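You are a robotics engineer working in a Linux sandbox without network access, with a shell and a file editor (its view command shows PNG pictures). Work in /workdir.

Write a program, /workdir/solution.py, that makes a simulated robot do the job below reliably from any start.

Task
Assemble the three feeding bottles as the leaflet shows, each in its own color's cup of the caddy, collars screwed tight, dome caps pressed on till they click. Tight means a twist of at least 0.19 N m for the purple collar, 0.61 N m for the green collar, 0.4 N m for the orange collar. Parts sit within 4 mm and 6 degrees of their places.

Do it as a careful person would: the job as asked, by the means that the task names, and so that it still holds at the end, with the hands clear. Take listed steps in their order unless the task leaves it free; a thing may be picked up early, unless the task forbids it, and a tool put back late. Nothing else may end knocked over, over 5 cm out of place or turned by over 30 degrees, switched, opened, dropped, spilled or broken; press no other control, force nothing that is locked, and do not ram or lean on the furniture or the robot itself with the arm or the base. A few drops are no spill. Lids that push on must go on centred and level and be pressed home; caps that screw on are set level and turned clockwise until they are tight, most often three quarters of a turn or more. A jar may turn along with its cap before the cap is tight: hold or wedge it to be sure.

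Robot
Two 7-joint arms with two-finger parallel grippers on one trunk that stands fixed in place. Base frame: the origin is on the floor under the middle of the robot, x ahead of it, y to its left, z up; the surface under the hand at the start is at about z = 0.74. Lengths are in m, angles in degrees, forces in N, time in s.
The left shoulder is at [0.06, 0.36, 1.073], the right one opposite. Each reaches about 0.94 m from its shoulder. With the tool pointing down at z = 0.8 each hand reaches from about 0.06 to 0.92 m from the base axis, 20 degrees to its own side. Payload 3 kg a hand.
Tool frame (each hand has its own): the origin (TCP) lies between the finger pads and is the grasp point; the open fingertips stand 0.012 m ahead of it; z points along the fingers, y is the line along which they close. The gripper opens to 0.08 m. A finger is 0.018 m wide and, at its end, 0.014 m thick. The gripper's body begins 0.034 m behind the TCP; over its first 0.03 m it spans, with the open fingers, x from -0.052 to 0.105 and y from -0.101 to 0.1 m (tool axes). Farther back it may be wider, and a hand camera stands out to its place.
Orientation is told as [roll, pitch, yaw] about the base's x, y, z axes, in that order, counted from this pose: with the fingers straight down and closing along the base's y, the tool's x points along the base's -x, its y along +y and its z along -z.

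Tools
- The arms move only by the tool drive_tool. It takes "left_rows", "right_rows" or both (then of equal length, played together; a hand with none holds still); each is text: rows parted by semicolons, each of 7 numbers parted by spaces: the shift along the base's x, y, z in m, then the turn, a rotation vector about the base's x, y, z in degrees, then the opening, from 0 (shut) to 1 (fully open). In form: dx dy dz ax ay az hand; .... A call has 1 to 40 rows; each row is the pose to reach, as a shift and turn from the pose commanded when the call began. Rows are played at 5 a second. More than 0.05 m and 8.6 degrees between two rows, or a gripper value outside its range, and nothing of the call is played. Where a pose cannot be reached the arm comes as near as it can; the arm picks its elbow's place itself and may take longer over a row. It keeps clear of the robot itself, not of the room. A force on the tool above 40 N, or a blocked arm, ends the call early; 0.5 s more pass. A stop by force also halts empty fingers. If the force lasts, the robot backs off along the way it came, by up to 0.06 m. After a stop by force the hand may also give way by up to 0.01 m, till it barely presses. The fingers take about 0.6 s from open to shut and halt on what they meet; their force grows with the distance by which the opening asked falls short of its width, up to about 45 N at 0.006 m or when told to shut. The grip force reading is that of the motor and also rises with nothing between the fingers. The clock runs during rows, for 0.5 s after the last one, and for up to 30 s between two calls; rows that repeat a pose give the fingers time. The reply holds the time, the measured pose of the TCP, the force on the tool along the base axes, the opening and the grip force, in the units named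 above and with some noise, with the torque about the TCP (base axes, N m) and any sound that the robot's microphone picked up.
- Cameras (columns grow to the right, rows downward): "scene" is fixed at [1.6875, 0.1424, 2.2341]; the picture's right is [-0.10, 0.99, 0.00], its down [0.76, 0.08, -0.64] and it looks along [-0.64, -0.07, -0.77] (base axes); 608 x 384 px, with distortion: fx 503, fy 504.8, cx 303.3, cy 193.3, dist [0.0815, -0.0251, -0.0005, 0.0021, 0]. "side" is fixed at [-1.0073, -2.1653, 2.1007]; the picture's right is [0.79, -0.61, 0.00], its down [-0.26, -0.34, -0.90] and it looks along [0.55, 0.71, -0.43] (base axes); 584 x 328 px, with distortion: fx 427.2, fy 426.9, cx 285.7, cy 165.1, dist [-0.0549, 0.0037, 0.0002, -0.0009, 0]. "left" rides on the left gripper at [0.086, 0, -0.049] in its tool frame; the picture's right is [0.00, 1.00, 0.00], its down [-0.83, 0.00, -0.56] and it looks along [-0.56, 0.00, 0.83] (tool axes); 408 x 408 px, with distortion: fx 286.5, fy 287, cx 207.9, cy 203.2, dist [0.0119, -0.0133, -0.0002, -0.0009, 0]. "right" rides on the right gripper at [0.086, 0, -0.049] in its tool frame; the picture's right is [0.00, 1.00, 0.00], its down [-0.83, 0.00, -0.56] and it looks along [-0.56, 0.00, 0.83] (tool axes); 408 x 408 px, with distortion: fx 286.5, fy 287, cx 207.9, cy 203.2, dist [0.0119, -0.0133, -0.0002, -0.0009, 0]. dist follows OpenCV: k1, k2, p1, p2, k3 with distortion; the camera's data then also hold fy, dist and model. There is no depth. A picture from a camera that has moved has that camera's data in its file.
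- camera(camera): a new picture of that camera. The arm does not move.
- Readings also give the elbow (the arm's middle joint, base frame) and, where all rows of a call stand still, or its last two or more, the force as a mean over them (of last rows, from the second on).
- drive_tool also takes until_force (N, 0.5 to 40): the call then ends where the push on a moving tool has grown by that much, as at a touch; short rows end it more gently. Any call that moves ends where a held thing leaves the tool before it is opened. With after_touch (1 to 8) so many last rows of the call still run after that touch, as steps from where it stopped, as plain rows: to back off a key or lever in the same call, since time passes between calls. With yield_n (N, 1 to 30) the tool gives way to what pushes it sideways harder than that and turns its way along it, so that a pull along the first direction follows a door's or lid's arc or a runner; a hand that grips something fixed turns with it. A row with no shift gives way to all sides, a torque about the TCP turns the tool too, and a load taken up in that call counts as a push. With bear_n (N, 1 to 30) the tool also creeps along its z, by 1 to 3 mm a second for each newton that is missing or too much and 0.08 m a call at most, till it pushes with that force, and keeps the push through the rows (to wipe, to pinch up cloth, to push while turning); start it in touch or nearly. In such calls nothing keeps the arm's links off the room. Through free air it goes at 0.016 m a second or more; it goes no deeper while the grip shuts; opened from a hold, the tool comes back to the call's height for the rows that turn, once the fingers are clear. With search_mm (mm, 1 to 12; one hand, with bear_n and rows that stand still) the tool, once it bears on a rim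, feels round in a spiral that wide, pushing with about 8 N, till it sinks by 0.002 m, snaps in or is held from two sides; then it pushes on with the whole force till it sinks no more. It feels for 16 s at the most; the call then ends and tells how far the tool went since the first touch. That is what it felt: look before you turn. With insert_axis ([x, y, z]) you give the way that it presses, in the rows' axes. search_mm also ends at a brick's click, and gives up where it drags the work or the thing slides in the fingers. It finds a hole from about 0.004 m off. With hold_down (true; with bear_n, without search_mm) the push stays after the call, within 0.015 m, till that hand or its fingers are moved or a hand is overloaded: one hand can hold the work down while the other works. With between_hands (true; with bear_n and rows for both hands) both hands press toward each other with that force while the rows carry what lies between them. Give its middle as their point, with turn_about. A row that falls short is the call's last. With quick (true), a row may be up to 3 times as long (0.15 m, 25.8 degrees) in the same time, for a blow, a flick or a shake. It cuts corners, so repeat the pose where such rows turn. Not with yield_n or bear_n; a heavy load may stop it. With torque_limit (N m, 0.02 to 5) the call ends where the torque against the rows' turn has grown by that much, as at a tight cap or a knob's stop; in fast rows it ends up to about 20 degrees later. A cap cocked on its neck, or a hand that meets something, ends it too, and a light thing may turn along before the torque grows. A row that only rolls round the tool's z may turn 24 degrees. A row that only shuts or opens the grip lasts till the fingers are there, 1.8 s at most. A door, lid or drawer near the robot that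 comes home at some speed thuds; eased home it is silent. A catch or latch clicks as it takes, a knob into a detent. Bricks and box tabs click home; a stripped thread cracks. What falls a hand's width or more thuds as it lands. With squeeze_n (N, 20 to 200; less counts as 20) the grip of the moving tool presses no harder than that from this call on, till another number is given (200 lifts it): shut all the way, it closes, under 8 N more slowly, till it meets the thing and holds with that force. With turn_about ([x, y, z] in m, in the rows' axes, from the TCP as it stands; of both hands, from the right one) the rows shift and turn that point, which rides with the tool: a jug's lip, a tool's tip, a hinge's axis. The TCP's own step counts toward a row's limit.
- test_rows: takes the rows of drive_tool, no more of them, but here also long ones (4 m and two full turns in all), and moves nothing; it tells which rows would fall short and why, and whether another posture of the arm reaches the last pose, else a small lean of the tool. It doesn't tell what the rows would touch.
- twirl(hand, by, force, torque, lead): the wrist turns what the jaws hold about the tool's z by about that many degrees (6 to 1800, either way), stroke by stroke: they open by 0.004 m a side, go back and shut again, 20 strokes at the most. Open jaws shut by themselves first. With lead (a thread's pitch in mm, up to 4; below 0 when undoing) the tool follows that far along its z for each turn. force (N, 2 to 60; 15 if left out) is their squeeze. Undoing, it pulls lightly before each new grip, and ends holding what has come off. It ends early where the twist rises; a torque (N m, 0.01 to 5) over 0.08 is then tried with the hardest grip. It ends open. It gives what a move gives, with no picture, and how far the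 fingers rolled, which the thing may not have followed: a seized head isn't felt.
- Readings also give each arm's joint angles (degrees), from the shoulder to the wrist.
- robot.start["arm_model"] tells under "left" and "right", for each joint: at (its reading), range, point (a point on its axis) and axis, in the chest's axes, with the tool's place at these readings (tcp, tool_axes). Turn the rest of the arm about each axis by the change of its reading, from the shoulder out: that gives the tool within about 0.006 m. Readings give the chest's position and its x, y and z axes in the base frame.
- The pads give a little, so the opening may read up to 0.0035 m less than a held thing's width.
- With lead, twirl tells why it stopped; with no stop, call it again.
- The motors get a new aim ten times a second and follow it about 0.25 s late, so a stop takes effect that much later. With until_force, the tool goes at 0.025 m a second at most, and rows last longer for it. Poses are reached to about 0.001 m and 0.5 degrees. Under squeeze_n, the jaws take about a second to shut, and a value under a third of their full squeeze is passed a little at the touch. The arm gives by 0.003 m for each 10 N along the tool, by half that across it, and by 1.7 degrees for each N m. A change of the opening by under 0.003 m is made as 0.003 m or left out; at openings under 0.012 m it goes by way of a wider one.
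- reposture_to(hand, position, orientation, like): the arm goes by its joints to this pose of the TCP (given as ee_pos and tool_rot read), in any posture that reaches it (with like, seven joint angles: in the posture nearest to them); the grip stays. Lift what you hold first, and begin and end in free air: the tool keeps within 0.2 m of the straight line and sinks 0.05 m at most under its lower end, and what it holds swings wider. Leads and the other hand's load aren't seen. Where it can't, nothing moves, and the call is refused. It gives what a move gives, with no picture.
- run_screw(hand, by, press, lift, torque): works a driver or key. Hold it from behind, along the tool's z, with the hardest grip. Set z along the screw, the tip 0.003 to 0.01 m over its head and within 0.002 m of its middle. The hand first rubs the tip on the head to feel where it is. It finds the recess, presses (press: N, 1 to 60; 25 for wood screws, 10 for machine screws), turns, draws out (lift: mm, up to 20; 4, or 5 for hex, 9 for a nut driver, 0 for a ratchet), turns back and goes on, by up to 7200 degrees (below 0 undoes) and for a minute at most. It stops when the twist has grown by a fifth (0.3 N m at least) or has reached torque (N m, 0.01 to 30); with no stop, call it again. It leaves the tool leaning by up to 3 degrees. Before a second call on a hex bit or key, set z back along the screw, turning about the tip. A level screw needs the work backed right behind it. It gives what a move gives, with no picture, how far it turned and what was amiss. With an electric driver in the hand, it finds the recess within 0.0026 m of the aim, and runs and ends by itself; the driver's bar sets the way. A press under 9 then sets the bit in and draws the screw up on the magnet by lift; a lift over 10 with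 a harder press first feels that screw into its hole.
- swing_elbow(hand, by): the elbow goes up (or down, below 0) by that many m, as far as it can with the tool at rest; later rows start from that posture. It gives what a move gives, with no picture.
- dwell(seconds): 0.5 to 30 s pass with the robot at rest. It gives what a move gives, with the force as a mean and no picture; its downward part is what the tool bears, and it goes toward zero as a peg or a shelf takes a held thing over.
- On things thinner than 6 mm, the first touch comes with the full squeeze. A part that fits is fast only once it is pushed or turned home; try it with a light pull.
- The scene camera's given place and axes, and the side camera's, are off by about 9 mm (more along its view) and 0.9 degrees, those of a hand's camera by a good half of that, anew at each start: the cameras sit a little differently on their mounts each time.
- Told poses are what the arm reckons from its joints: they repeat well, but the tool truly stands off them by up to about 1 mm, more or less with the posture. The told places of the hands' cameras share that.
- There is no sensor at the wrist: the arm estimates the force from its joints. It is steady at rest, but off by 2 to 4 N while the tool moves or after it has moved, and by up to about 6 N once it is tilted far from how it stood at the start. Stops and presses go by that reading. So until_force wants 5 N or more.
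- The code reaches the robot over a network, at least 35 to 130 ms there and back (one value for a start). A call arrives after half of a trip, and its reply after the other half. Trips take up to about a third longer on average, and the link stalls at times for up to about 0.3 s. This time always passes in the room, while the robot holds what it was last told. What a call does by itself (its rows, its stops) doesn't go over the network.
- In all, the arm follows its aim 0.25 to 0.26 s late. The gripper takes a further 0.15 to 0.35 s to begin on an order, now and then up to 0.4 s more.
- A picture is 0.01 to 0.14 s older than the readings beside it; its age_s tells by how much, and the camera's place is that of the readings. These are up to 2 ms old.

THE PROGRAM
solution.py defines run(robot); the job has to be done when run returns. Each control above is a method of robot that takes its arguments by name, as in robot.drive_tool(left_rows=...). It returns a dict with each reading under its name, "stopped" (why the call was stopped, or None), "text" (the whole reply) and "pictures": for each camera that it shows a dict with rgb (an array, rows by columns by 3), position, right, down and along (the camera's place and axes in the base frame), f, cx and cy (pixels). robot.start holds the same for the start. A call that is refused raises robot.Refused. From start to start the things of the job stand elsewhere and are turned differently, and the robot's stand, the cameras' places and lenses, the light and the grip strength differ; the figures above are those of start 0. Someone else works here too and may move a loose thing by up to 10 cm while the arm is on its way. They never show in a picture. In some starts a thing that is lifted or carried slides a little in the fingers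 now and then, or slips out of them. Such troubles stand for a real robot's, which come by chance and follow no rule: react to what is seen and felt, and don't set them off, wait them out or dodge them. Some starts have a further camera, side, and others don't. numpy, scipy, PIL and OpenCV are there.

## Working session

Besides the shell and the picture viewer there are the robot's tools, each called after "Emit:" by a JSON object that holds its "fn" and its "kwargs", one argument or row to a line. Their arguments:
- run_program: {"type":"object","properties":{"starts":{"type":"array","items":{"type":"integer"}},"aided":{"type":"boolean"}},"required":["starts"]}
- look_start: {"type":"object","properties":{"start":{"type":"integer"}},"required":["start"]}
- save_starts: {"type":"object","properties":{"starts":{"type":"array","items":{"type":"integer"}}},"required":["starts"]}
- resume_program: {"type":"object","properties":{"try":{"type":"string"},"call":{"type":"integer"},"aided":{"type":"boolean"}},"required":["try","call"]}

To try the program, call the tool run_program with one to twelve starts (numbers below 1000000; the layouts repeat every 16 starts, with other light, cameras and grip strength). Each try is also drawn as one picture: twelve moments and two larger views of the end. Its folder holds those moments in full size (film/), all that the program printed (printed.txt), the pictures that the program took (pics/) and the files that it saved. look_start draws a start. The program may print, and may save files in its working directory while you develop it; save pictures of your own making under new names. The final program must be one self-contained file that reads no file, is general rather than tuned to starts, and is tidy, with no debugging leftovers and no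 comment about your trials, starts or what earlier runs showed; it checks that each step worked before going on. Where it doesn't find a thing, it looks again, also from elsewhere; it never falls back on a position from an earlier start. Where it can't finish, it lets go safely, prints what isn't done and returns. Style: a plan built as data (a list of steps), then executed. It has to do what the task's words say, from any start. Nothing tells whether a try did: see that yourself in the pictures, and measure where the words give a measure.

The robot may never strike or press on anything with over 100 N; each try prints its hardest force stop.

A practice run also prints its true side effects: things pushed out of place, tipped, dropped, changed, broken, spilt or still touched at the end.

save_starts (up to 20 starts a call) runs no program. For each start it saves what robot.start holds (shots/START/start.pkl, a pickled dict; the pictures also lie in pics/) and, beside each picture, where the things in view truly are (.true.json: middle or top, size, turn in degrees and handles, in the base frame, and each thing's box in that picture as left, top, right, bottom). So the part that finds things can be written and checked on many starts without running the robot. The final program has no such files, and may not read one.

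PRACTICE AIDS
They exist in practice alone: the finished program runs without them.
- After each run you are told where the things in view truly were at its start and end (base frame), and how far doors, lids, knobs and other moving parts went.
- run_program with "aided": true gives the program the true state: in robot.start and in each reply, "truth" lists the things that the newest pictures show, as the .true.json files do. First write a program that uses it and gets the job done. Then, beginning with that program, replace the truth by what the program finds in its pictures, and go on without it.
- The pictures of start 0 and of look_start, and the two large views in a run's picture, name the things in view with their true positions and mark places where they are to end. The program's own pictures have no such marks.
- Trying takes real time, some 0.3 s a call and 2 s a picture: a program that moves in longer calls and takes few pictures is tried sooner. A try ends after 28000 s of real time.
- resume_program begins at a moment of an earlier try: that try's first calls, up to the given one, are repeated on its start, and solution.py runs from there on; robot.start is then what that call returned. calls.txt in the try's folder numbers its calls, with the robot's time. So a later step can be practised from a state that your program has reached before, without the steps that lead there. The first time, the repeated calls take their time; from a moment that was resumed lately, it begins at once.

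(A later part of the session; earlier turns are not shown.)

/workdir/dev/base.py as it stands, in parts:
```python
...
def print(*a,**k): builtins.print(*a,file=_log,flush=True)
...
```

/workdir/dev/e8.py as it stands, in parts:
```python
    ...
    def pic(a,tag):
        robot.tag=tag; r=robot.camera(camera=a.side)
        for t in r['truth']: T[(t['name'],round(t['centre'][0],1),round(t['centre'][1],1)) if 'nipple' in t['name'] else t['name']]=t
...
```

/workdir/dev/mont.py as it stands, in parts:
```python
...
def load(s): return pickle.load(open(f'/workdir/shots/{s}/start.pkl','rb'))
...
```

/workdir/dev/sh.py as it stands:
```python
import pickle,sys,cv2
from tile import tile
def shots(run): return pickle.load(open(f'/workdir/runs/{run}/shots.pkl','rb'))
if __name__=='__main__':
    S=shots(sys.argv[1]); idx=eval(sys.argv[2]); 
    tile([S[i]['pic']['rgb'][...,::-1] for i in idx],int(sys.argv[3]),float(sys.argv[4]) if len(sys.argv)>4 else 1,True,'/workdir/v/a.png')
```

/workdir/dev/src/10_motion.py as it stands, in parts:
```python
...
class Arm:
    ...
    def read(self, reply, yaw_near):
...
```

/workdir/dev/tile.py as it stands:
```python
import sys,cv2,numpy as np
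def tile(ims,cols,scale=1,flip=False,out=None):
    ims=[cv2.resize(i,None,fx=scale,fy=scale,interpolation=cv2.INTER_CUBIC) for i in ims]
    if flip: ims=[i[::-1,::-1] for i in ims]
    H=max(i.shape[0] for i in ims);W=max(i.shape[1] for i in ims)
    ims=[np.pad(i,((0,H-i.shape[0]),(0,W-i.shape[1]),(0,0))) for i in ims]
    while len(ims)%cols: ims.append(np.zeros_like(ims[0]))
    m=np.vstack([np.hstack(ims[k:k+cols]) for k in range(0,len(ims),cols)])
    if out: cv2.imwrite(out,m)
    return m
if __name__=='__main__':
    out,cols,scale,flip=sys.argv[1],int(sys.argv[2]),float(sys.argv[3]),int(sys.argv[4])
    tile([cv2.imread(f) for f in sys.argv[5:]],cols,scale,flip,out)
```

View /workdir/v/a.png

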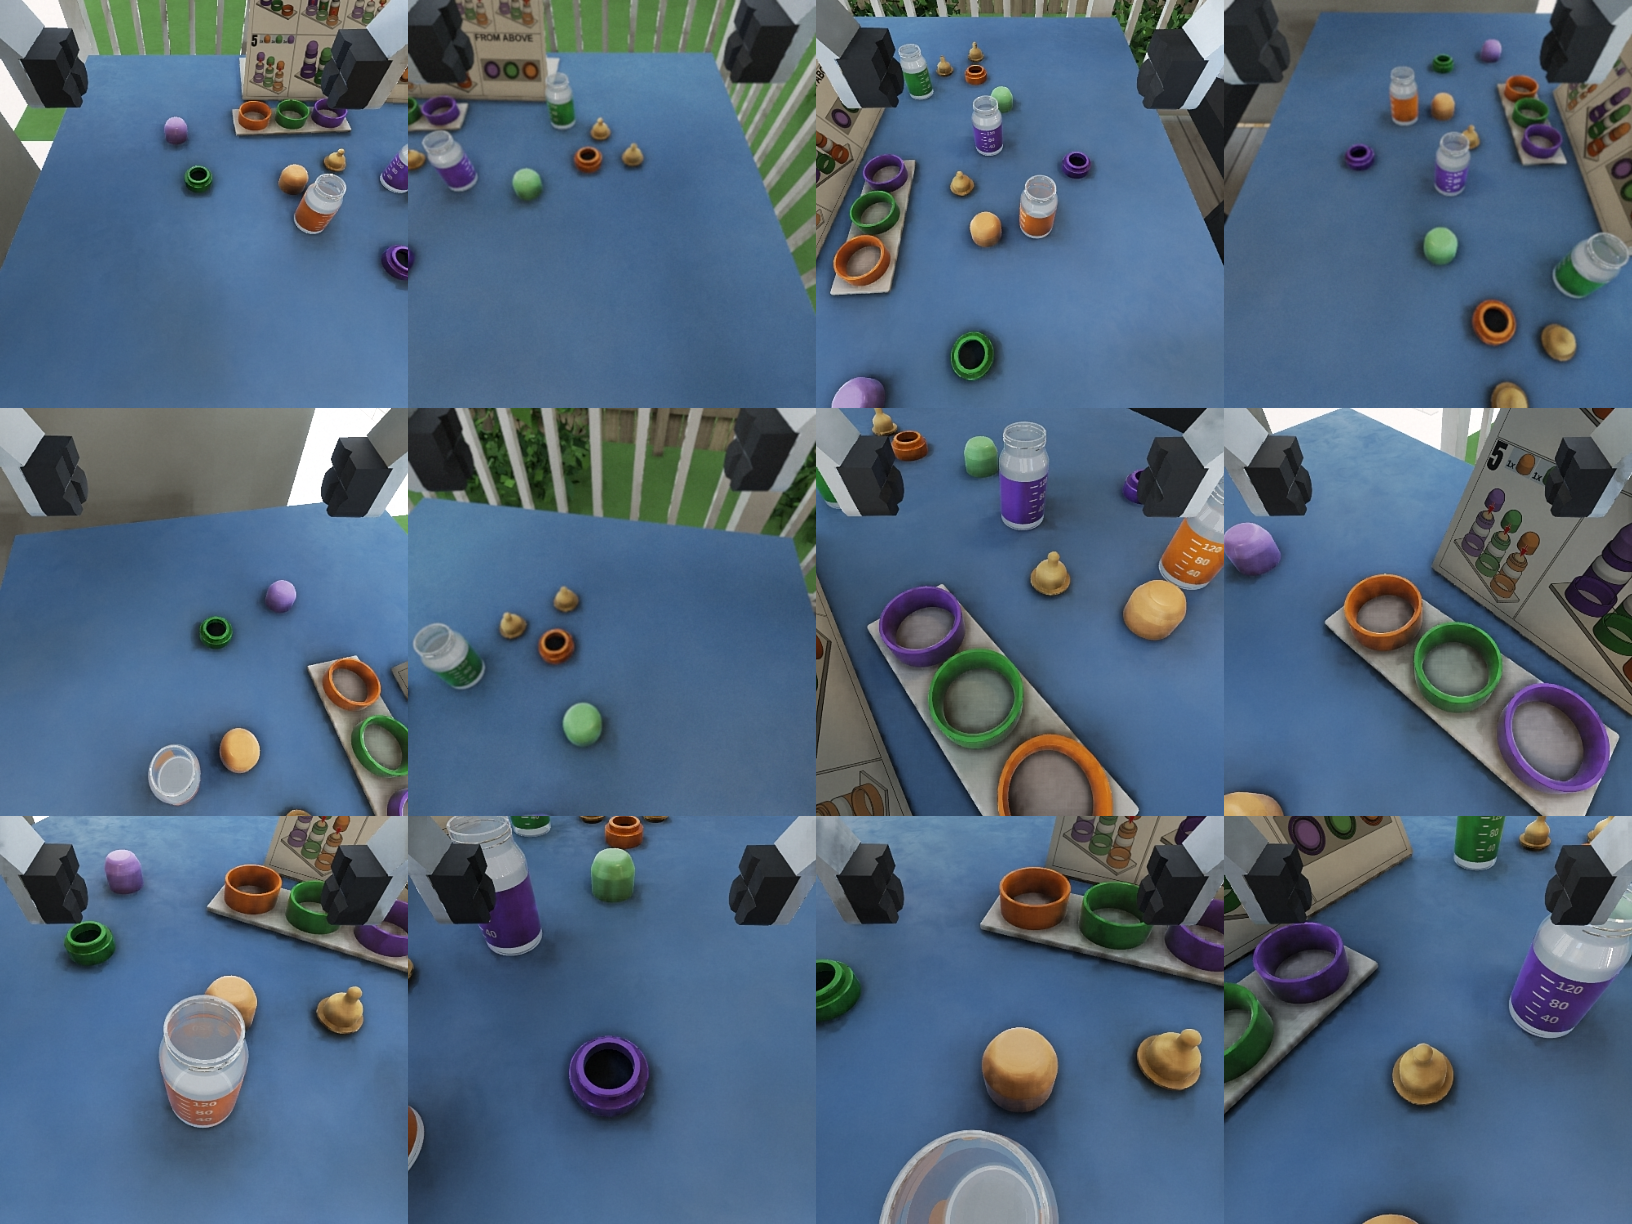

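Emit:
{"fn": "run_program", "kwargs": {
  "starts": [32,35,52,69,86,104,121,139,158,175],
  "aided": true
}}

```text
start 32: the program ran to its end; ended at 67 s after 42 calls; force stops 0; side effects: none; picture: runs/016_start32/film.png
truly, at the start (base frame, m): bottle caddy middle [0.682, -0.079, 0.758], turned -102.0 degrees; purple feeding bottle middle [0.669, 0.267, 0.793], turned 149.0 degrees; bottle nipple middle [0.441, -0.01, 0.762], turned -59.0 degrees; green feeding bottle middle [0.532, -0.329, 0.793], turned 37.0 degrees; bottle nipple middle [0.529, 0.16, 0.762], turned 173.0 degrees; orange feeding bottle middle [0.631, 0.386, 0.793], turned 165.0 degrees; bottle nipple middle [0.474, -0.155, 0.762], turned -87.0 degrees; purple collar middle [0.863, -0.268, 0.752], turned -164.0 degrees; purple dome cap middle [0.605, 0.171, 0.76], turned -12.0 degrees; green collar middle [0.708, 0.175, 0.752], turned -33.0 degrees; green dome cap middle [0.664, -0.326, 0.76], turned 128.0 degrees; orange collar middle [0.389, -0.326, 0.752], turned -81.0 degrees; orange dome cap middle [0.567, -0.058, 0.76], turned 15.0 degrees
truly, at the end (base frame, m): bottle caddy middle [0.682, -0.079, 0.758], turned -102.0 degrees; purple feeding bottle middle [0.669, 0.267, 0.793], turned 149.0 degrees; bottle nipple middle [0.441, -0.01, 0.762], turned -59.0 degrees; green feeding bottle middle [0.532, -0.329, 0.793], turned 37.0 degrees; bottle nipple middle [0.529, 0.16, 0.762], turned 173.0 degrees; orange feeding bottle middle [0.631, 0.386, 0.793], turned 165.0 degrees; bottle nipple middle [0.474, -0.155, 0.762], turned -87.0 degrees; purple collar middle [0.863, -0.268, 0.752], turned -164.0 degrees; purple dome cap middle [0.605, 0.171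, 0.76], turned -12.0 degrees; green collar middle [0.708, 0.175, 0.752], turned -33.0 degrees; green dome cap middle [0.664, -0.326, 0.76], turned 128.0 degrees; orange collar middle [0.389, -0.326, 0.752], turned -81.0 degrees; orange dome cap middle [0.567, -0.058, 0.76], turned 15.0 degrees

start 35: the program ran to its end; ended at 63 s after 41 calls; force stops 0; side effects: none; picture: runs/016_start35/film.png
truly, at the start (base frame, m): bottle caddy middle [0.681, -0.172, 0.758], turned -84.0 degrees; purple feeding bottle middle [0.744, 0.092, 0.793], turned -164.0 degrees; bottle nipple middle [0.718, -0.362, 0.762], turned 42.0 degrees; green feeding bottle middle [0.686, -0.515, 0.793], turned -111.0 degrees; bottle nipple middle [0.538, -0.016, 0.762], turned 2.0 degrees; orange feeding bottle middle [0.843, 0.145, 0.793], turned -161.0 degrees; bottle nipple middle [0.546, -0.268, 0.762], turned 157.0 degrees; purple collar middle [0.453, -0.533, 0.752], turned 51.0 degrees; purple dome cap middle [0.504, -0.095, 0.76], turned 162.0 degrees; green collar middle [0.561, 0.112, 0.752], turned -116.0 degrees; green dome cap middle [0.414, -0.114, 0.76], turned -127.0 degrees; orange collar middle [0.842, -0.485, 0.752], turned -44.0 degrees; orange dome cap middle [0.456, -0.255, 0.76], turned -61.0 degrees
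truly, at the end (base frame, m): bottle caddy middle [0.681, -0.172, 0.758], turned -84.0 degrees; purple feeding bottle middle [0.744, 0.092, 0.793], turned -164.0 degrees; bottle nipple middle [0.718, -0.362, 0.762], turned 42.0 degrees; green feeding bottle middle [0.686, -0.515, 0.793], turned -111.0 degrees; bottle nipple middle [0.538, -0.016, 0.762], turned 2.0 degrees; orange feeding bottle middle [0.843, 0.145, 0.793], turned -161.0 degrees; bottle nipple middle [0.546, -0.268, 0.762], turned 157.0 degrees; purple collar middle [0.453, -0.533, 0.752], turned 51.0 degrees; purple dome cap middle [0.504, -0.095, 0.76], turned 162.0 degrees; green collar middle [0.561, 0.112, 0.752], turned -116.0 degrees; green dome cap middle [0.414, -0.114, 0.76], turned -127.0 degrees; orange collar middle [0.842, -0.485, 0.752], turned -44.0 degrees; orange dome cap middle [0.456, -0.255, 0.76], turned -61.0 degrees

start 52: the program ran to its end; ended at 66 s after 41 calls; force stops 0; side effects: none; picture: runs/016_start52/film.png
truly, at the start (base frame, m): bottle caddy middle [0.466, 0.156, 0.758], turned 134.0 degrees; purple feeding bottle middle [0.608, -0.04, 0.793], turned 103.0 degrees; bottle nipple middle [0.558, -0.269, 0.762], turned -179.0 degrees; green feeding bottle middle [0.85, -0.298, 0.793], turned 36.0 degrees; bottle nipple middle [0.65, 0.194, 0.762], turned -34.0 degrees; orange feeding bottle middle [0.774, 0.34, 0.793], turned 39.0 degrees; bottle nipple middle [0.602, -0.118, 0.762], turned 71.0 degrees; purple collar middle [0.436, -0.244, 0.752], turned -71.0 degrees; purple dome cap middle [0.616, 0.344, 0.76], turned 145.0 degrees; green collar middle [0.409, 0.337, 0.752], turned -49.0 degrees; green dome cap middle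 [0.659, -0.229, 0.76], turned 65.0 degrees; orange collar middle [0.693, -0.416, 0.752], turned 52.0 degrees; orange dome cap middle [0.343, -0.106, 0.76], turned -172.0 degrees
truly, at the end (base frame, m): bottle caddy middle [0.466, 0.156, 0.758], turned 134.0 degrees; purple feeding bottle middle [0.608, -0.04, 0.793], turned 103.0 degrees; bottle nipple middle [0.558, -0.269, 0.762], turned -179.0 degrees; green feeding bottle middle [0.85, -0.298, 0.793], turned 36.0 degrees; bottle nipple middle [0.65, 0.194, 0.762], turned -34.0 degrees; orange feeding bottle middle [0.774, 0.34, 0.793], turned 39.0 degrees; bottle nipple middle [0.602, -0.118, 0.762], turned 71.0 degrees; purple collar middle [0.436, -0.244, 0.752], turned -71.0 degrees; purple dome cap middle [0.616, 0.344, 0.76], turned 145.0 degrees; green collar middle [0.409, 0.337, 0.752], turned -49.0 degrees; green dome cap middle [0.659, -0.229, 0.76], turned 65.0 degrees; orange collar middle [0.693, -0.416, 0.752], turned 52.0 degrees; orange dome cap middle [0.343, -0.106, 0.76], turned -172.0 degrees

start 69: the program ran to its end; ended at 66 s after 41 calls; force stops 0; side effects: none; picture: runs/016_start69/film.png
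truly, at the start (base frame, m): bottle caddy middle [0.708, -0.162, 0.758], turned -86.0 degrees; purple feeding bottle middle [0.524, 0.257, 0.793], turned -48.0 degrees; bottle nipple middle [0.801, -0.292, 0.762], turned 97.0 degrees; green feeding bottle middle [0.585, -0.207, 0.793], turned -152.0 degrees; bottle nipple middle [0.599, -0.096, 0.762], turned 144.0 degrees; orange feeding bottle middle [0.689, 0.163, 0.793], turned 26.0 degrees; bottle nipple middle [0.48, 0.004, 0.762], turned -89.0 degrees; purple collar middle [0.454, -0.232, 0.752], turned 154.0 degrees; purple dome cap middle [0.708, 0.035, 0.76], turned 12.0 degrees; green collar middle [0.531, 0.164, 0.752], turned -91.0 degrees; green dome cap middle [0.586, -0.465, 0.76], turned -78.0 degrees; orange collar middle [0.721, -0.437, 0.752], turned 162.0 degrees; orange dome cap middle [0.443, -0.118, 0.76], turned -2.0 degrees
truly, at the end (base frame, m): bottle caddy middle [0.708, -0.162, 0.758], turned -86.0 degrees; purple feeding bottle middle [0.524, 0.257, 0.793], turned -48.0 degrees; bottle nipple middle [0.801, -0.292, 0.762], turned 97.0 degrees; green feeding bottle middle [0.552, -0.241, 0.768], turned -64.0 degrees; bottle nipple middle [0.599, -0.096, 0.762], turned 144.0 degrees; orange feeding bottle middle [0.689, 0.163, 0.793], turned 26.0 degrees; bottle nipple middle [0.48, 0.004, 0.762], turned -89.0 degrees; purple collar middle [0.454, -0.232, 0.752], turned 154.0 degrees; purple dome cap middle [0.708, 0.035, 0.76], turned 12.0 degrees; green collar middle [0.531, 0.164, 0.752], turned -91.0 degrees; green dome cap middle [0.586, -0.465, 0.76], turned -78.0 degrees; orange collar middle [0.721, -0.437, 0.752], turned 162.0 degrees; orange dome cap middle [0.443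, -0.118, 0.76], turned -2.0 degrees

start 86: the program ran to its end; ended at 68 s after 42 calls; force stops 0; side effects: none; picture: runs/016_start86/film.png
truly, at the start (base frame, m): bottle caddy middle [0.39, -0.136, 0.758], turned 30.0 degrees; purple feeding bottle middle [0.578, 0.162, 0.793], turned 92.0 degrees; bottle nipple middle [0.591, -0.338, 0.762], turned 52.0 degrees; green feeding bottle middle [0.607, -0.184, 0.793], turned -173.0 degrees; bottle nipple middle [0.757, 0.001, 0.762], turned -34.0 degrees; orange feeding bottle middle [0.482, 0.202, 0.793], turned -40.0 degrees; bottle nipple middle [0.664, -0.499, 0.762], turned 157.0 degrees; purple collar middle [0.754, -0.086, 0.752], turned 139.0 degrees; purple dome cap middle [0.631, -0.027, 0.76], turned 137.0 degrees; green collar middle [0.511, 0.054, 0.752], turned 124.0 degrees; green dome cap middle [0.671, -0.28, 0.76], turned 25.0 degrees; orange collar middle [0.583, -0.451, 0.752], turned 60.0 degrees; orange dome cap middle [0.737, 0.142, 0.76], turned 98.0 degrees
truly, at the end (base frame, m): bottle caddy middle [0.39, -0.136, 0.758], turned 30.0 degrees; purple feeding bottle middle [0.578, 0.162, 0.793], turned 92.0 degrees; bottle nipple middle [0.591, -0.338, 0.762], turned 52.0 degrees; green feeding bottle middle [0.607, -0.184, 0.793], turned -173.0 degrees; bottle nipple middle [0.757, 0.001, 0.762], turned -34.0 degrees; orange feeding bottle middle [0.482, 0.202, 0.793], turned -40.0 degrees; bottle nipple middle [0.664, -0.499, 0.762], turned 157.0 degrees; purple collar middle [0.754, -0.086, 0.752], turned 139.0 degrees; purple dome cap middle [0.631, -0.027, 0.76], turned 137.0 degrees; green collar middle [0.511, 0.054, 0.752], turned 124.0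 degrees; green dome cap middle [0.671, -0.28, 0.76], turned 25.0 degrees; orange collar middle [0.583, -0.451, 0.752], turned 60.0 degrees; orange dome cap middle [0.737, 0.142, 0.76], turned 98.0 degrees

start 104: the program ran to its end; ended at 60 s after 39 calls; force stops 0; side effects: none; picture: runs/016_start104/film.png
truly, at the start (base frame, m): bottle caddy middle [0.723, -0.055, 0.758], turned 143.0 degrees; purple feeding bottle middle [0.463, -0.054, 0.793], turned 158.0 degrees; bottle nipple middle [0.743, -0.384, 0.762], turned -36.0 degrees; green feeding bottle middle [0.831, -0.238, 0.793], turned -76.0 degrees; bottle nipple middle [0.858, 0.205, 0.762], turned -142.0 degrees; orange feeding bottle middle [0.693, 0.184, 0.793], turned -133.0 degrees; bottle nipple middle [0.63, -0.277, 0.762], turned -67.0 degrees; purple collar middle [0.436, -0.322, 0.752], turned -142.0 degrees; purple dome cap middle [0.596, 0.323, 0.76], turned 128.0 degrees; green collar middle [0.534, 0.031, 0.752], turned -86.0 degrees; green dome cap middle [0.537, -0.296, 0.76], turned 6.0 degrees; orange collar middle [0.74, -0.289, 0.752], turned 14.0 degrees; orange dome cap middle [0.465, -0.169, 0.76], turned -145.0 degrees
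truly, at the end (base frame, m): bottle caddy middle [0.723, -0.055, 0.758], turned 143.0 degrees; purple feeding bottle middle [0.463, -0.054, 0.793], turned 158.0 degrees; bottle nipple middle [0.743, -0.384, 0.762], turned -36.0 degrees; green feeding bottle middle [0.831, -0.238, 0.793], turned -76.0 degrees; bottle nipple middle [0.858, 0.205, 0.762], turned -142.0 degrees; orange feeding bottle middle [0.693, 0.184, 0.793], turned -133.0 degrees; bottle nipple middle [0.63, -0.277, 0.762], turned -67.0 degrees; purple collar middle [0.436, -0.322, 0.752], turned -142.0 degrees; purple dome cap middle [0.596, 0.323, 0.76], turned 128.0 degrees; green collar middle [0.534, 0.031, 0.752], turned -86.0 degrees; green dome cap middle [0.537, -0.296, 0.76], turned 6.0 degrees; orange collar middle [0.74, -0.289, 0.752], turned 14.0 degrees; orange dome cap middle [0.465, -0.169, 0.76], turned -145.0 degrees

start 121: the program ran to its end; ended at 66 s after 41 calls; force stops 0; side effects: none; picture: runs/016_start121/film.png
truly, at the start (base frame, m): bottle caddy middle [0.754, -0.004, 0.758], turned -100.0 degrees; purple feeding bottle middle [0.72, 0.215, 0.793], turned 5.0 degrees; bottle nipple middle [0.703, -0.374, 0.762], turned 93.0 degrees; green feeding bottle middle [0.621, -0.23, 0.793], turned 63.0 degrees; bottle nipple middle [0.621, 0.092, 0.762], turned 28.0 degrees; orange feeding bottle middle [0.361, 0.103, 0.793], turned -33.0 degrees; bottle nipple middle [0.639, -0.056, 0.762], turned 62.0 degrees; purple collar middle [0.499, -0.276, 0.752], turned -160.0 degrees; purple dome cap middle [0.46, 0.313, 0.76], turned -134.0 degrees; green collar middle [0.767, 0.311, 0.752], turned 76.0 degrees; green dome cap middle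 [0.592, -0.371, 0.76], turned 57.0 degrees; orange collar middle [0.902, -0.317, 0.752], turned 3.0 degrees; orange dome cap middle [0.527, -0.122, 0.76], turned -93.0 degrees
truly, at the end (base frame, m): bottle caddy middle [0.754, -0.004, 0.758], turned -100.0 degrees; purple feeding bottle middle [0.72, 0.215, 0.793], turned 5.0 degrees; bottle nipple middle [0.703, -0.374, 0.762], turned 93.0 degrees; green feeding bottle middle [0.621, -0.23, 0.793], turned 63.0 degrees; bottle nipple middle [0.621, 0.092, 0.762], turned 28.0 degrees; orange feeding bottle middle [0.361, 0.103, 0.793], turned -33.0 degrees; bottle nipple middle [0.639, -0.056, 0.762], turned 62.0 degrees; purple collar middle [0.499, -0.276, 0.752], turned -160.0 degrees; purple dome cap middle [0.46, 0.313, 0.76], turned -134.0 degrees; green collar middle [0.767, 0.311, 0.752], turned 76.0 degrees; green dome cap middle [0.592, -0.371, 0.76], turned 57.0 degrees; orange collar middle [0.902, -0.317, 0.752], turned 3.0 degrees; orange dome cap middle [0.527, -0.122, 0.76], turned -93.0 degrees

start 139: the program ran to its end; ended at 65 s after 39 calls; force stops 0; side effects: none; picture: runs/016_start139/film.png
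truly, at the start (base frame, m): bottle caddy middle [0.63, -0.122, 0.758], turned -82.0 degrees; purple feeding bottle middle [0.66, 0.065, 0.793], turned 12.0 degrees; bottle nipple middle [0.439, -0.482, 0.762], turned 71.0 degrees; green feeding bottle middle [0.518, -0.281, 0.793], turned 5.0 degrees; bottle nipple middle [0.643, 0.223, 0.762], turned -89.0 degrees; orange feeding bottle middle [0.774, -0.131, 0.793], turned 59.0 degrees; bottle nipple middle [0.802, -0.253, 0.762], turned -151.0 degrees; purple collar middle [0.532, -0.496, 0.752], turned -139.0 degrees; purple dome cap middle [0.567, 0.203, 0.76], turned 170.0 degrees; green collar middle [0.741, -0.005, 0.752], turned -12.0 degrees; green dome cap middle [0.853, -0.543, 0.76], turned 115.0 degrees; orange collar middle [0.791, -0.363, 0.752], turned 54.0 degrees; orange dome cap middle [0.576, 0.066, 0.76], turned 114.0 degrees
truly, at the end (base frame, m): bottle caddy middle [0.63, -0.122, 0.758], turned -82.0 degrees; purple feeding bottle middle [0.66, 0.065, 0.793], turned 12.0 degrees; bottle nipple middle [0.439, -0.482, 0.762], turned 71.0 degrees; green feeding bottle middle [0.518, -0.281, 0.793], turned 5.0 degrees; bottle nipple middle [0.643, 0.223, 0.762], turned -89.0 degrees; orange feeding bottle middle [0.774, -0.131, 0.793], turned 59.0 degrees; bottle nipple middle [0.802, -0.253, 0.762], turned -151.0 degrees; purple collar middle [0.532, -0.496, 0.752], turned -139.0 degrees; purple dome cap middle [0.567, 0.203, 0.76], turned 170.0 degrees; green collar middle [0.741, -0.005, 0.752], turned -12.0 degrees; green dome cap middle [0.853, -0.543, 0.76], turned 115.0 degrees; orange collar middle [0.791, -0.363, 0.752], turned 54.0 degrees; orange dome cap middle [0.576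, 0.066, 0.76], turned 114.0 degrees

start 158: the program ran to its end; ended at 59 s after 37 calls; force stops 0; side effects: none; picture: runs/016_start158/film.png
truly, at the start (base frame, m): bottle caddy middle [0.499, 0.056, 0.758], turned -179.0 degrees; purple feeding bottle middle [0.705, 0.183, 0.793], turned 95.0 degrees; bottle nipple middle [0.688, -0.183, 0.762], turned 31.0 degrees; green feeding bottle middle [0.582, -0.187, 0.793], turned -69.0 degrees; bottle nipple middle [0.717, 0.048, 0.762], turned -30.0 degrees; orange feeding bottle middle [0.731, 0.451, 0.793], turned -113.0 degrees; bottle nipple middle [0.744, -0.05, 0.762], turned 60.0 degrees; purple collar middle [0.751, -0.269, 0.752], turned 86.0 degrees; purple dome cap middle [0.5, 0.189, 0.76], turned 48.0 degrees; green collar middle [0.93, 0.331, 0.752], turned -47.0 degrees; green dome cap middle [0.768, -0.141, 0.76], turned 114.0 degrees; orange collar middle [0.583, -0.325, 0.752], turned -11.0 degrees; orange dome cap middle [0.811, 0.348, 0.76], turned 8.0 degrees; leaflet middle [0.948, 0.052, 0.873], turned -94.0 degrees
truly, at the end (base frame, m): bottle caddy middle [0.499, 0.056, 0.758], turned -179.0 degrees; purple feeding bottle middle [0.705, 0.183, 0.793], turned 95.0 degrees; bottle nipple middle [0.688, -0.183, 0.762], turned 31.0 degrees; green feeding bottle middle [0.582, -0.187, 0.793], turned -69.0 degrees; bottle nipple middle [0.717, 0.048, 0.762], turned -30.0 degrees; orange feeding bottle middle [0.731, 0.451, 0.793], turned -113.0 degrees; bottle nipple middle [0.744, -0.05, 0.762], turned 60.0 degrees; purple collar middle [0.751, -0.269, 0.752], turned 86.0 degrees; purple dome cap middle [0.5, 0.189, 0.76], turned 48.0 degrees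; green dome cap middle [0.768, -0.141, 0.76], turned 114.0 degrees; orange collar middle [0.583, -0.325, 0.752], turned -11.0 degrees; orange dome cap middle [0.811, 0.348, 0.76], turned 8.0 degrees

start 175: the program ran to its end; ended at 67 s after 41 calls; force stops 0; side effects: none; picture: runs/016_start175/film.png
truly, at the start (base frame, m): bottle caddy middle [0.685, -0.052, 0.758], turned -90.0 degrees; purple feeding bottle middle [0.862, 0.24, 0.793], turned -55.0 degrees; bottle nipple middle [0.566, 0.025, 0.762], turned -170.0 degrees; green feeding bottle middle [0.696, -0.447, 0.793], turned 157.0 degrees; bottle nipple middle [0.443, 0.023, 0.762], turned 176.0 degrees; orange feeding bottle middle [0.398, 0.209, 0.793], turned 169.0 degrees; bottle nipple middle [0.43, -0.202, 0.762], turned -87.0 degrees; purple collar middle [0.673, -0.287, 0.752], turned 73.0 degrees; purple dome cap middle [0.69, 0.19, 0.76], turned 112.0 degrees; green collar middle [0.547, 0.209, 0.752], turned 34.0 degrees; green dome cap middle [0.518, -0.095, 0.76], turned -147.0 degrees; orange collar middle [0.519, -0.222, 0.752], turned -16.0 degrees; orange dome cap middle [0.596, 0.363, 0.76], turned 122.0 degrees; leaflet middle [0.917, -0.05, 0.873], turned -90.0 degrees
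truly, at the end (base frame, m): bottle caddy middle [0.685, -0.052, 0.758], turned -90.0 degrees; purple feeding bottle middle [0.862, 0.24, 0.793], turned -55.0 degrees; bottle nipple middle [0.566, 0.025, 0.762], turned -170.0 degrees; green feeding bottle middle [0.696, -0.447, 0.793], turned 157.0 degrees; bottle nipple middle [0.443, 0.023, 0.762], turned 176.0 degrees; orange feeding bottle middle [0.398, 0.209, 0.793], turned 169.0 degrees; bottle nipple middle [0.43, -0.202, 0.762], turned -87.0 degrees; purple collar middle [0.673, -0.287, 0.752], turned 73.0 degrees; purple dome cap middle [0.69, 0.19, 0.76], turned 112.0 degrees; green collar middle [0.547, 0.209, 0.752], turned 34.0 degrees; green dome cap middle [0.518, -0.095, 0.76], turned -147.0 degrees; orange collar middle [0.519, -0.222, 0.752], turned -16.0 degrees; orange dome cap middle [0.596, 0.363, 0.76], turned 122.0 degrees
```

```bash
cd /workdir/dev; grep -v head ../runs/016_start69/log.txt | cut -c1-150 | tail -32; python - <<'E'
from sh import *
for i,s in enumerate(shots('016_start69')):
    print(i,[(t['centre'],t['tilt']) for t in s['truth'] if t['name']=='green feeding bottle'],end=';')
E
python - <<'E'
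import cv2
im=cv2.imread('/workdir/runs/016_start69/film.png'); cv2.imwrite('/workdir/v/a.png',im[:620])
E
```

```text
#11 pic 5 right
#12 [16] L 11r p=[0.3595, 0.4804, 1.0996] r=[-0.1, 0.3, 0.1] F=[1.5, -0.7, -0.9] Tz=0.12 w=0.0801 q=[20, -52, -34, 151, -27, 77, 4] 
#12 [16] R 11r p=[0.3598, -0.4808, 1.0998] r=[0.0, 0.0, 0.0] F=[2.1, 1.2, -0.6] Tz=0.13 w=0.0801 q=[16, -50, -31, 152, -24, 76, 1] 
#13 [20] L 20r p=[0.6801, -0.1389, 0.9402] r=[0.0, -0.1, -148.6] F=[1.5, 0.1, -0.9] Tz=0.2 w=0.0801 q=[48, 62, -21, 43, 19, 78, -115] 
#14 pic 6 left
#15 [26] L 23r p=[0.6801, -0.1397, 0.9407] r=[0.0, 0.0, 21.0] F=[1.2, 0.5, -0.8] Tz=0.15 w=0.0801 q=[54, 66, -38, 41, 34, 80, 50] 
#16 pic 7 left
#17 [29] L 11r p=[0.5232, 0.2573, 0.9296] r=[0.0, 0.0, -41.7] F=[1.9, -0.9, -1.7] Tz=0.18 w=0.0801 q=[69, 1, -56, 142, 1, 38, -30] 
#18 pic 8 left
#19 [31] L 5r p=[0.5312, 0.1632, 0.8901] r=[-0.1, 0.2, -72.0] F=[1.7, 0.3, -0.8] Tz=0.28 w=0.0801 q=[69, 15, -45, 135, 18, 36, -62] 
#20 pic 9 left
#21 [33] L 6r p=[0.7081, 0.0351, 0.8905] r=[-0.1, -0.3, -70.5] F=[0.1, -0.4, -0.9] Tz=0.2 w=0.0801 q=[51, 48, -33, 81, 28, 59, -58] 
#22 pic 10 left
#23 [35] L 7r p=[0.4796, 0.0043, 0.8893] r=[0.1, 0.2, -43.1] F=[1.4, -1.1, -1.0] Tz=0.28 w=0.0801 q=[86, 23, -45, 126, 25, 40, -20] 
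#24 pic 11 left
#25 [37] L 3r p=[0.4805, 0.0041, 0.9901] r=[0.1, 0.1, -43.1] F=[1.3, -0.2, -2.5] Tz=0.11 w=0.0801 q=[93, 10, -54, 124, 10, 51, -10] 
#26 [40] L 12r p=[0.3593, 0.48, 1.099] r=[-0.1, 0.1, -0.1] F=[0.6, -0.9, -0.4] Tz=0.2 w=0.0801 q=[37, -64, -45, 150, -39, 87, 16] 
#27 [44] R 17r p=[0.7073, -0.1619, 0.9397] r=[0.0, -0.1, 127.1] F=[1.0, 0.0, -0.2] Tz=0.15 w=0.0801 q=[44, 34, -33, 95, 22, 57, -123] 
#28 pic 12 right
#29 [49] R 21r p=[0.708, -0.1618, 0.9401] r=[0.0, 0.3, -35.6] F=[1.6, 0.8, 0.1] Tz=0.11 w=0.0801 q=[62, 47, -58, 93, 44, 65, 28] 
#30 [50] R 2r p=[0.7082, -0.1621, 0.9403] r=[0.1, 0.2, -43.0] F=[0.8, 0.2, 0.8] Tz=0.14 w=0.0801 q=[63, 48, -59, 93, 44, 66, 35] 
#31 pic 13 right
#32 [53] R 13r p=[0.5856, -0.2067, 0.9302] r=[-0.2, -0.3, 48.0] F=[0.5, 0.3, 0.6] Tz=0.1 w=0.0801 q=[73, 20, -57, 126, 24, 45, -48] 
#33 pic 14 right
#34 [56] R 12r p=[0.454, -0.2323, 0.8902] r=[0.4, 0.1, -38.0] F=[1.2, 0.2, 0.2] Tz=0.25 w=0.0801 q=[117, 22, -94, 152, 39, 36, 28] 
#35 pic 15 right
#36 [59] R 7r p=[0.5851, -0.4655, 0.8896] r=[-0.3, 0.0, -13.4] F=[1.1, 0.2, 0.2] Tz=0.08 w=0.0801 q=[48, 27, -59, 128, 35, 42, -22] 
#37 pic 16 right
#38 [61] R 8r p=[0.8009, -0.2919, 0.8897] r=[0.0, 0.1, -6.6] F=[1.0, 0.2, 0.4] Tz=0.21 w=0.0801 q=[33, 55, -41, 73, 37, 65, -5] 
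#39 pic 17 right
#40 [62] R 3r p=[0.801, -0.2922, 0.9904] r=[0.1, 0.0, -6.6] F=[1.1, -0.1, -0.5] Tz=0.15 w=0.0801 q=[33, 49, -45, 69, 34, 74, -3] 
#41 [66] R 11r p=[0.3606, -0.4794, 1.0993] r=[-0.1, 0.1, 0.0] F=[0.7, 0.6, -0.2] Tz=0.28 w=0.0801 q=[30, -58, -41, 150, -34, 82, 11] 
0 [([0.585, -0.207, 0.793], 0)];1 [([0.585, -0.207, 0.793], 0)];2 [([0.585, -0.207, 0.793], 0)];3 [([0.585, -0.207, 0.793], 0)];4 [([0.585, -0.207, 0.793], 0)];5 [([0.585, -0.207, 0.793], 0)];6 [([0.585, -0.207, 0.793], 0)];7 [([0.585, -0.207, 0.793], 0)];8 [([0.585, -0.207, 0.793], 0)];9 [([0.585, -0.207, 0.793], 0)];10 [([0.585, -0.207, 0.793], 0)];11 [([0.585, -0.207, 0.793], 0)];12 [([0.585, -0.207, 0.793], 0)];13 [([0.585, -0.207, 0.793], 0)];14 [([0.585, -0.207, 0.793], 0)];15 [([0.552, -0.241, 0.768], 90)];16 [([0.552, -0.241, 0.768], 90)];17 [([0.552, -0.241, 0.768], 90)];
```

View /workdir/v/a.png

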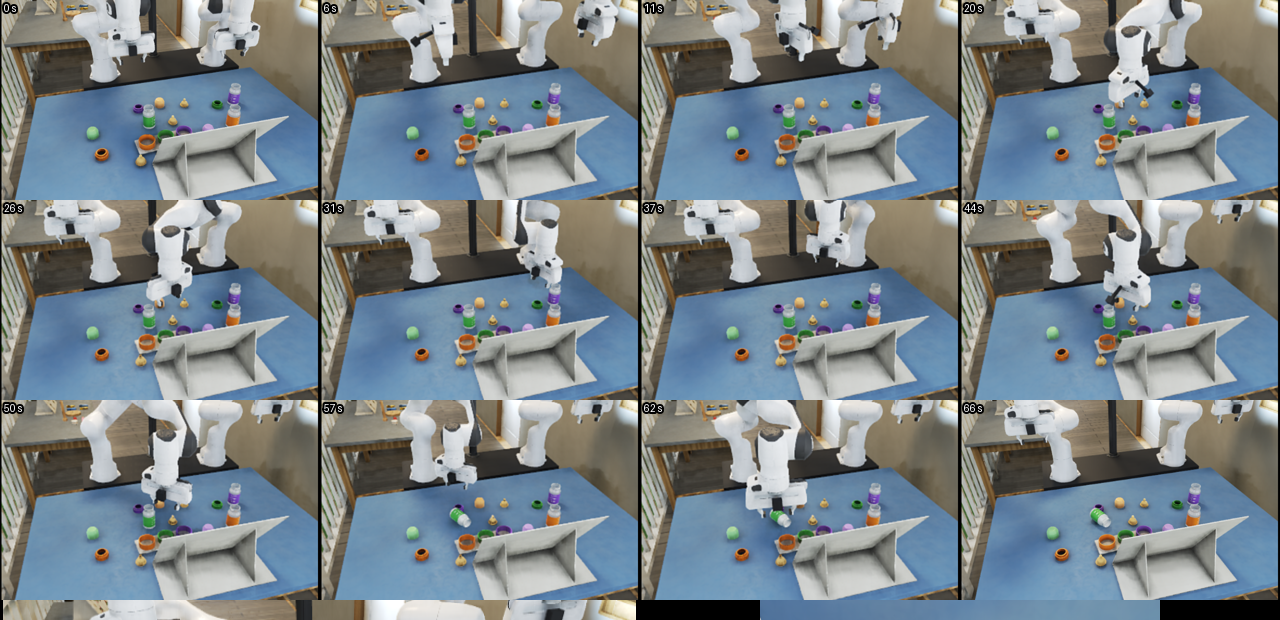

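```bash
cd /workdir/dev; cat > col.py <<'E'
import glob,pickle,numpy as np,cv2
runs=sorted(glob.glob('/workdir/runs/01[56]_*'))+['/workdir/runs/014_start1']
P={}
for r in runs:
    tb={'left':[],'right':[]}
    for s in pickle.load(open(r+'/shots.pkl','rb')):
        im=cv2.GaussianBlur(s['pic']['rgb'].astype(np.float32),(0,0),0.8)
        hsv=cv2.cvtColor(im/255,cv2.COLOR_RGB2HSV)
        blue=(hsv[...,0]>190)&(hsv[...,0]<235)&(hsv[...,1]>0.2)
        t=np.median(im[blue],axis=0); tb[s['cam']].append(t)
        for th in s['truth']:
            if 'caddy' in th['name'] or 'leaf' in th['name']: continue
            l,u,rr,b=th['box']
            if l<3 or u<3 or rr>404 or b>300: continue
            if any(o is not th and o['box'][0]<rr and o['box'][2]>l and o['box'][1]<b and o['box'][3]>u for o in s['truth']): continue
            px=hsv[u:b,l:rr].reshape(-1,3); m=~cv2.dilate(blue.astype(np.uint8),np.ones((3,3)))[u:b,l:rr].reshape(-1).astype(bool)&(px[:,1]>0.2)&(px[:,2]>0.06)
            if m.sum()>30: P.setdefault(th['name'],[]).append(np.r_[np.percentile(px[m,0],[10,50,90]),np.percentile(px[m,1],[10,50,90]),np.percentile(px[m,2],[10,50,90])/ (t.max()/255)])
    for c,v in tb.items():
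        v=np.array(v); t=np.median(v,0); h=cv2.cvtColor((t/255).astype(np.float32)[None,None],cv2.COLOR_RGB2HSV)[0,0]
        print(r[-8:],c[0],t.round(),h.round(2),end=' | ')
    print()
np.set_printoptions(precision=2,suppress=True,linewidth=200)
for n,v in sorted(P.items()):
    v=np.array(v); print(n,len(v)); print('   ',np.percentile(v,2,axis=0)); print('   ',np.percentile(v,98,axis=0))
E
python col.py
```

```text
Traceback (most recent call last):
  File "/workdir/dev/col.py", line 13, in <module>
    l,u,rr,b=th['box']
             ~~^^^^^^^
KeyError: 'box'
```

```bash
cd /workdir/dev; python - <<'E'
from sh import *
s=shots('016_start69')[8]; print(s['truth'][:2])
E
python - <<'E'
import re
s=open('/workdir/dev/col.py').read()
s=s.replace("        for th in s['truth']:\n","""        pic=s['pic']
        for th in s['truth']:
            c=np.array(th['centre']); Q=np.array([c+np.array(k)*np.array(th['size'])/2 for k in [(i,j,l) for i in(-1,1) for j in(-1,1) for l in(-1,1)]])-pic['position']
            z=np.maximum(Q@pic['along'],1e-3); U=Q@pic['right']/z*pic['f']+pic['cx']; V=Q@pic['down']/z*pic['f']+pic['cy']; th['box']=[int(U.min()),int(V.min()),int(U.max()),int(V.max())]
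        for th in s['truth']:
""")
open('/workdir/dev/col.py','w').write(s)
E
python col.py
```

```text
[{'name': 'bottle caddy', 'centre': [0.708, -0.162, 0.758], 'size': [0.26, 0.086, 0.036], 'yaw': -86.0, 'tilt': 0, 'foot_top_z': [0.74, 0.775]}, {'name': 'purple feeding bottle', 'centre': [0.524, 0.257, 0.793], 'size': [0.056, 0.056, 0.106], 'yaw': -48.0, 'tilt': 0, 'foot_top_z': [0.74, 0.846]}]
_start18 l [ 74. 106. 144.] [212.32   0.49   0.56] | _start18 r [ 71. 100. 133.] [211.8    0.47   0.52] | 
_start29 l [ 89. 120. 153.] [211.49   0.42   0.6 ] | _start29 r [ 84. 112. 141.] [210.85   0.41   0.55] | 
start104 l [ 69. 103. 143.] [212.46   0.52   0.56] | start104 r [ 71. 109. 161.] [214.81   0.56   0.63] | 
start121 l [ 83. 113. 151.] [213.92   0.45   0.59] | start121 r [ 79. 114. 167.] [216.27   0.52   0.65] | 
start139 l [ 73. 107. 145.] [212.13   0.5    0.57] | start139 r [ 75. 109. 151.] [213.31   0.5    0.59] | 
start158 l [ 67. 103. 150.] [213.69   0.55   0.59] | start158 r [ 71. 113. 165.] [213.1    0.57   0.65] | 
start175 l [ 72. 104. 137.] [210.87   0.48   0.54] | start175 r [ 67.  98. 130.] [210.97   0.48   0.51] | 
_start32 l [ 77. 111. 157.] [214.15   0.51   0.62] | _start32 r [ 81. 112. 150.] [212.67   0.46   0.59] | 
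_start35 l [ 93. 126. 164.] [212.17   0.43   0.64] | _start35 r [ 92. 123. 162.] [213.44   0.44   0.64] | 
_start52 l [ 71.  99. 132.] [212.24   0.47   0.52] | _start52 r [ 67.  95. 131.] [213.8    0.49   0.51] | 
_start69 l [109. 142. 176.] [210.57   0.38   0.69] | _start69 r [ 96. 131. 167.] [210.51   0.43   0.66] | 
_start86 l [ 77. 108. 143.] [212.02   0.46   0.56] | _start86 r [ 68.  99. 138.] [213.29   0.51   0.54] | 
4_start1 l [ 90. 121. 154.] [210.69   0.42   0.6 ] | 4_start1 r [ 89. 118. 152.] [211.95   0.42   0.59] | 
bottle nipple 83
    [32.42 34.99 38.43  0.29  0.39  0.48  0.55  0.8   1.  ]
    [41.89 47.88 51.48  0.43  0.55  0.63  1.09  1.35  1.62]
green collar 36
    [107.01 114.01 138.3    0.36   0.48   0.63   0.19   0.46   0.8 ]
    [127.24 134.26 149.03   0.55   0.62   0.78   0.54   0.9    1.18]
green dome cap 38
    [103.58 108.75 123.9    0.21   0.29   0.36   0.49   0.88   1.1 ]
    [133.6  143.79 154.27   0.36   0.39   0.44   1.07   1.41   1.49]
green feeding bottle 21
    [ 66.96 131.53 150.87   0.22   0.28   0.49   0.42   0.53   0.65]
    [160.57 167.72 180.83   0.42   0.65   0.68   0.77   0.86   1.  ]
orange collar 31
    [11.34 19.23 22.38  0.37  0.67  0.8   0.22  0.55  0.84]
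    [ 21.69  26.87 143.33   0.57   0.8    0.91   0.53   1.15   1.42]
orange dome cap 35
    [24.78 31.52 36.34  0.29  0.4   0.47  0.57  1.07  1.24]
    [30.43 40.82 43.48  0.41  0.55  0.62  1.13  1.47  1.6 ]
orange feeding bottle 19
    [ 7.53 13.93 17.13  0.22  0.34  0.44  0.52  0.64  0.77]
    [21.56 25.28 27.18  0.39  0.78  0.85  1.06  1.14  1.31]
purple collar 33
    [251.12 255.52 258.32   0.35   0.45   0.58   0.29   0.61   0.92]
    [262.6  273.09 280.38   0.55   0.62   0.7    0.71   0.99   1.25]
purple dome cap 39
    [246.76 253.7  255.77   0.21   0.25   0.35   0.52   0.89   1.22]
    [267.7  283.7  291.88   0.32   0.38   0.49   1.15   1.44   1.56]
purple feeding bottle 12
    [242.99 247.81 251.03   0.24   0.33   0.4    0.58   0.76   0.91]
    [257.04 271.74 280.22   0.52   0.65   0.67   0.92   1.01   1.12]
```

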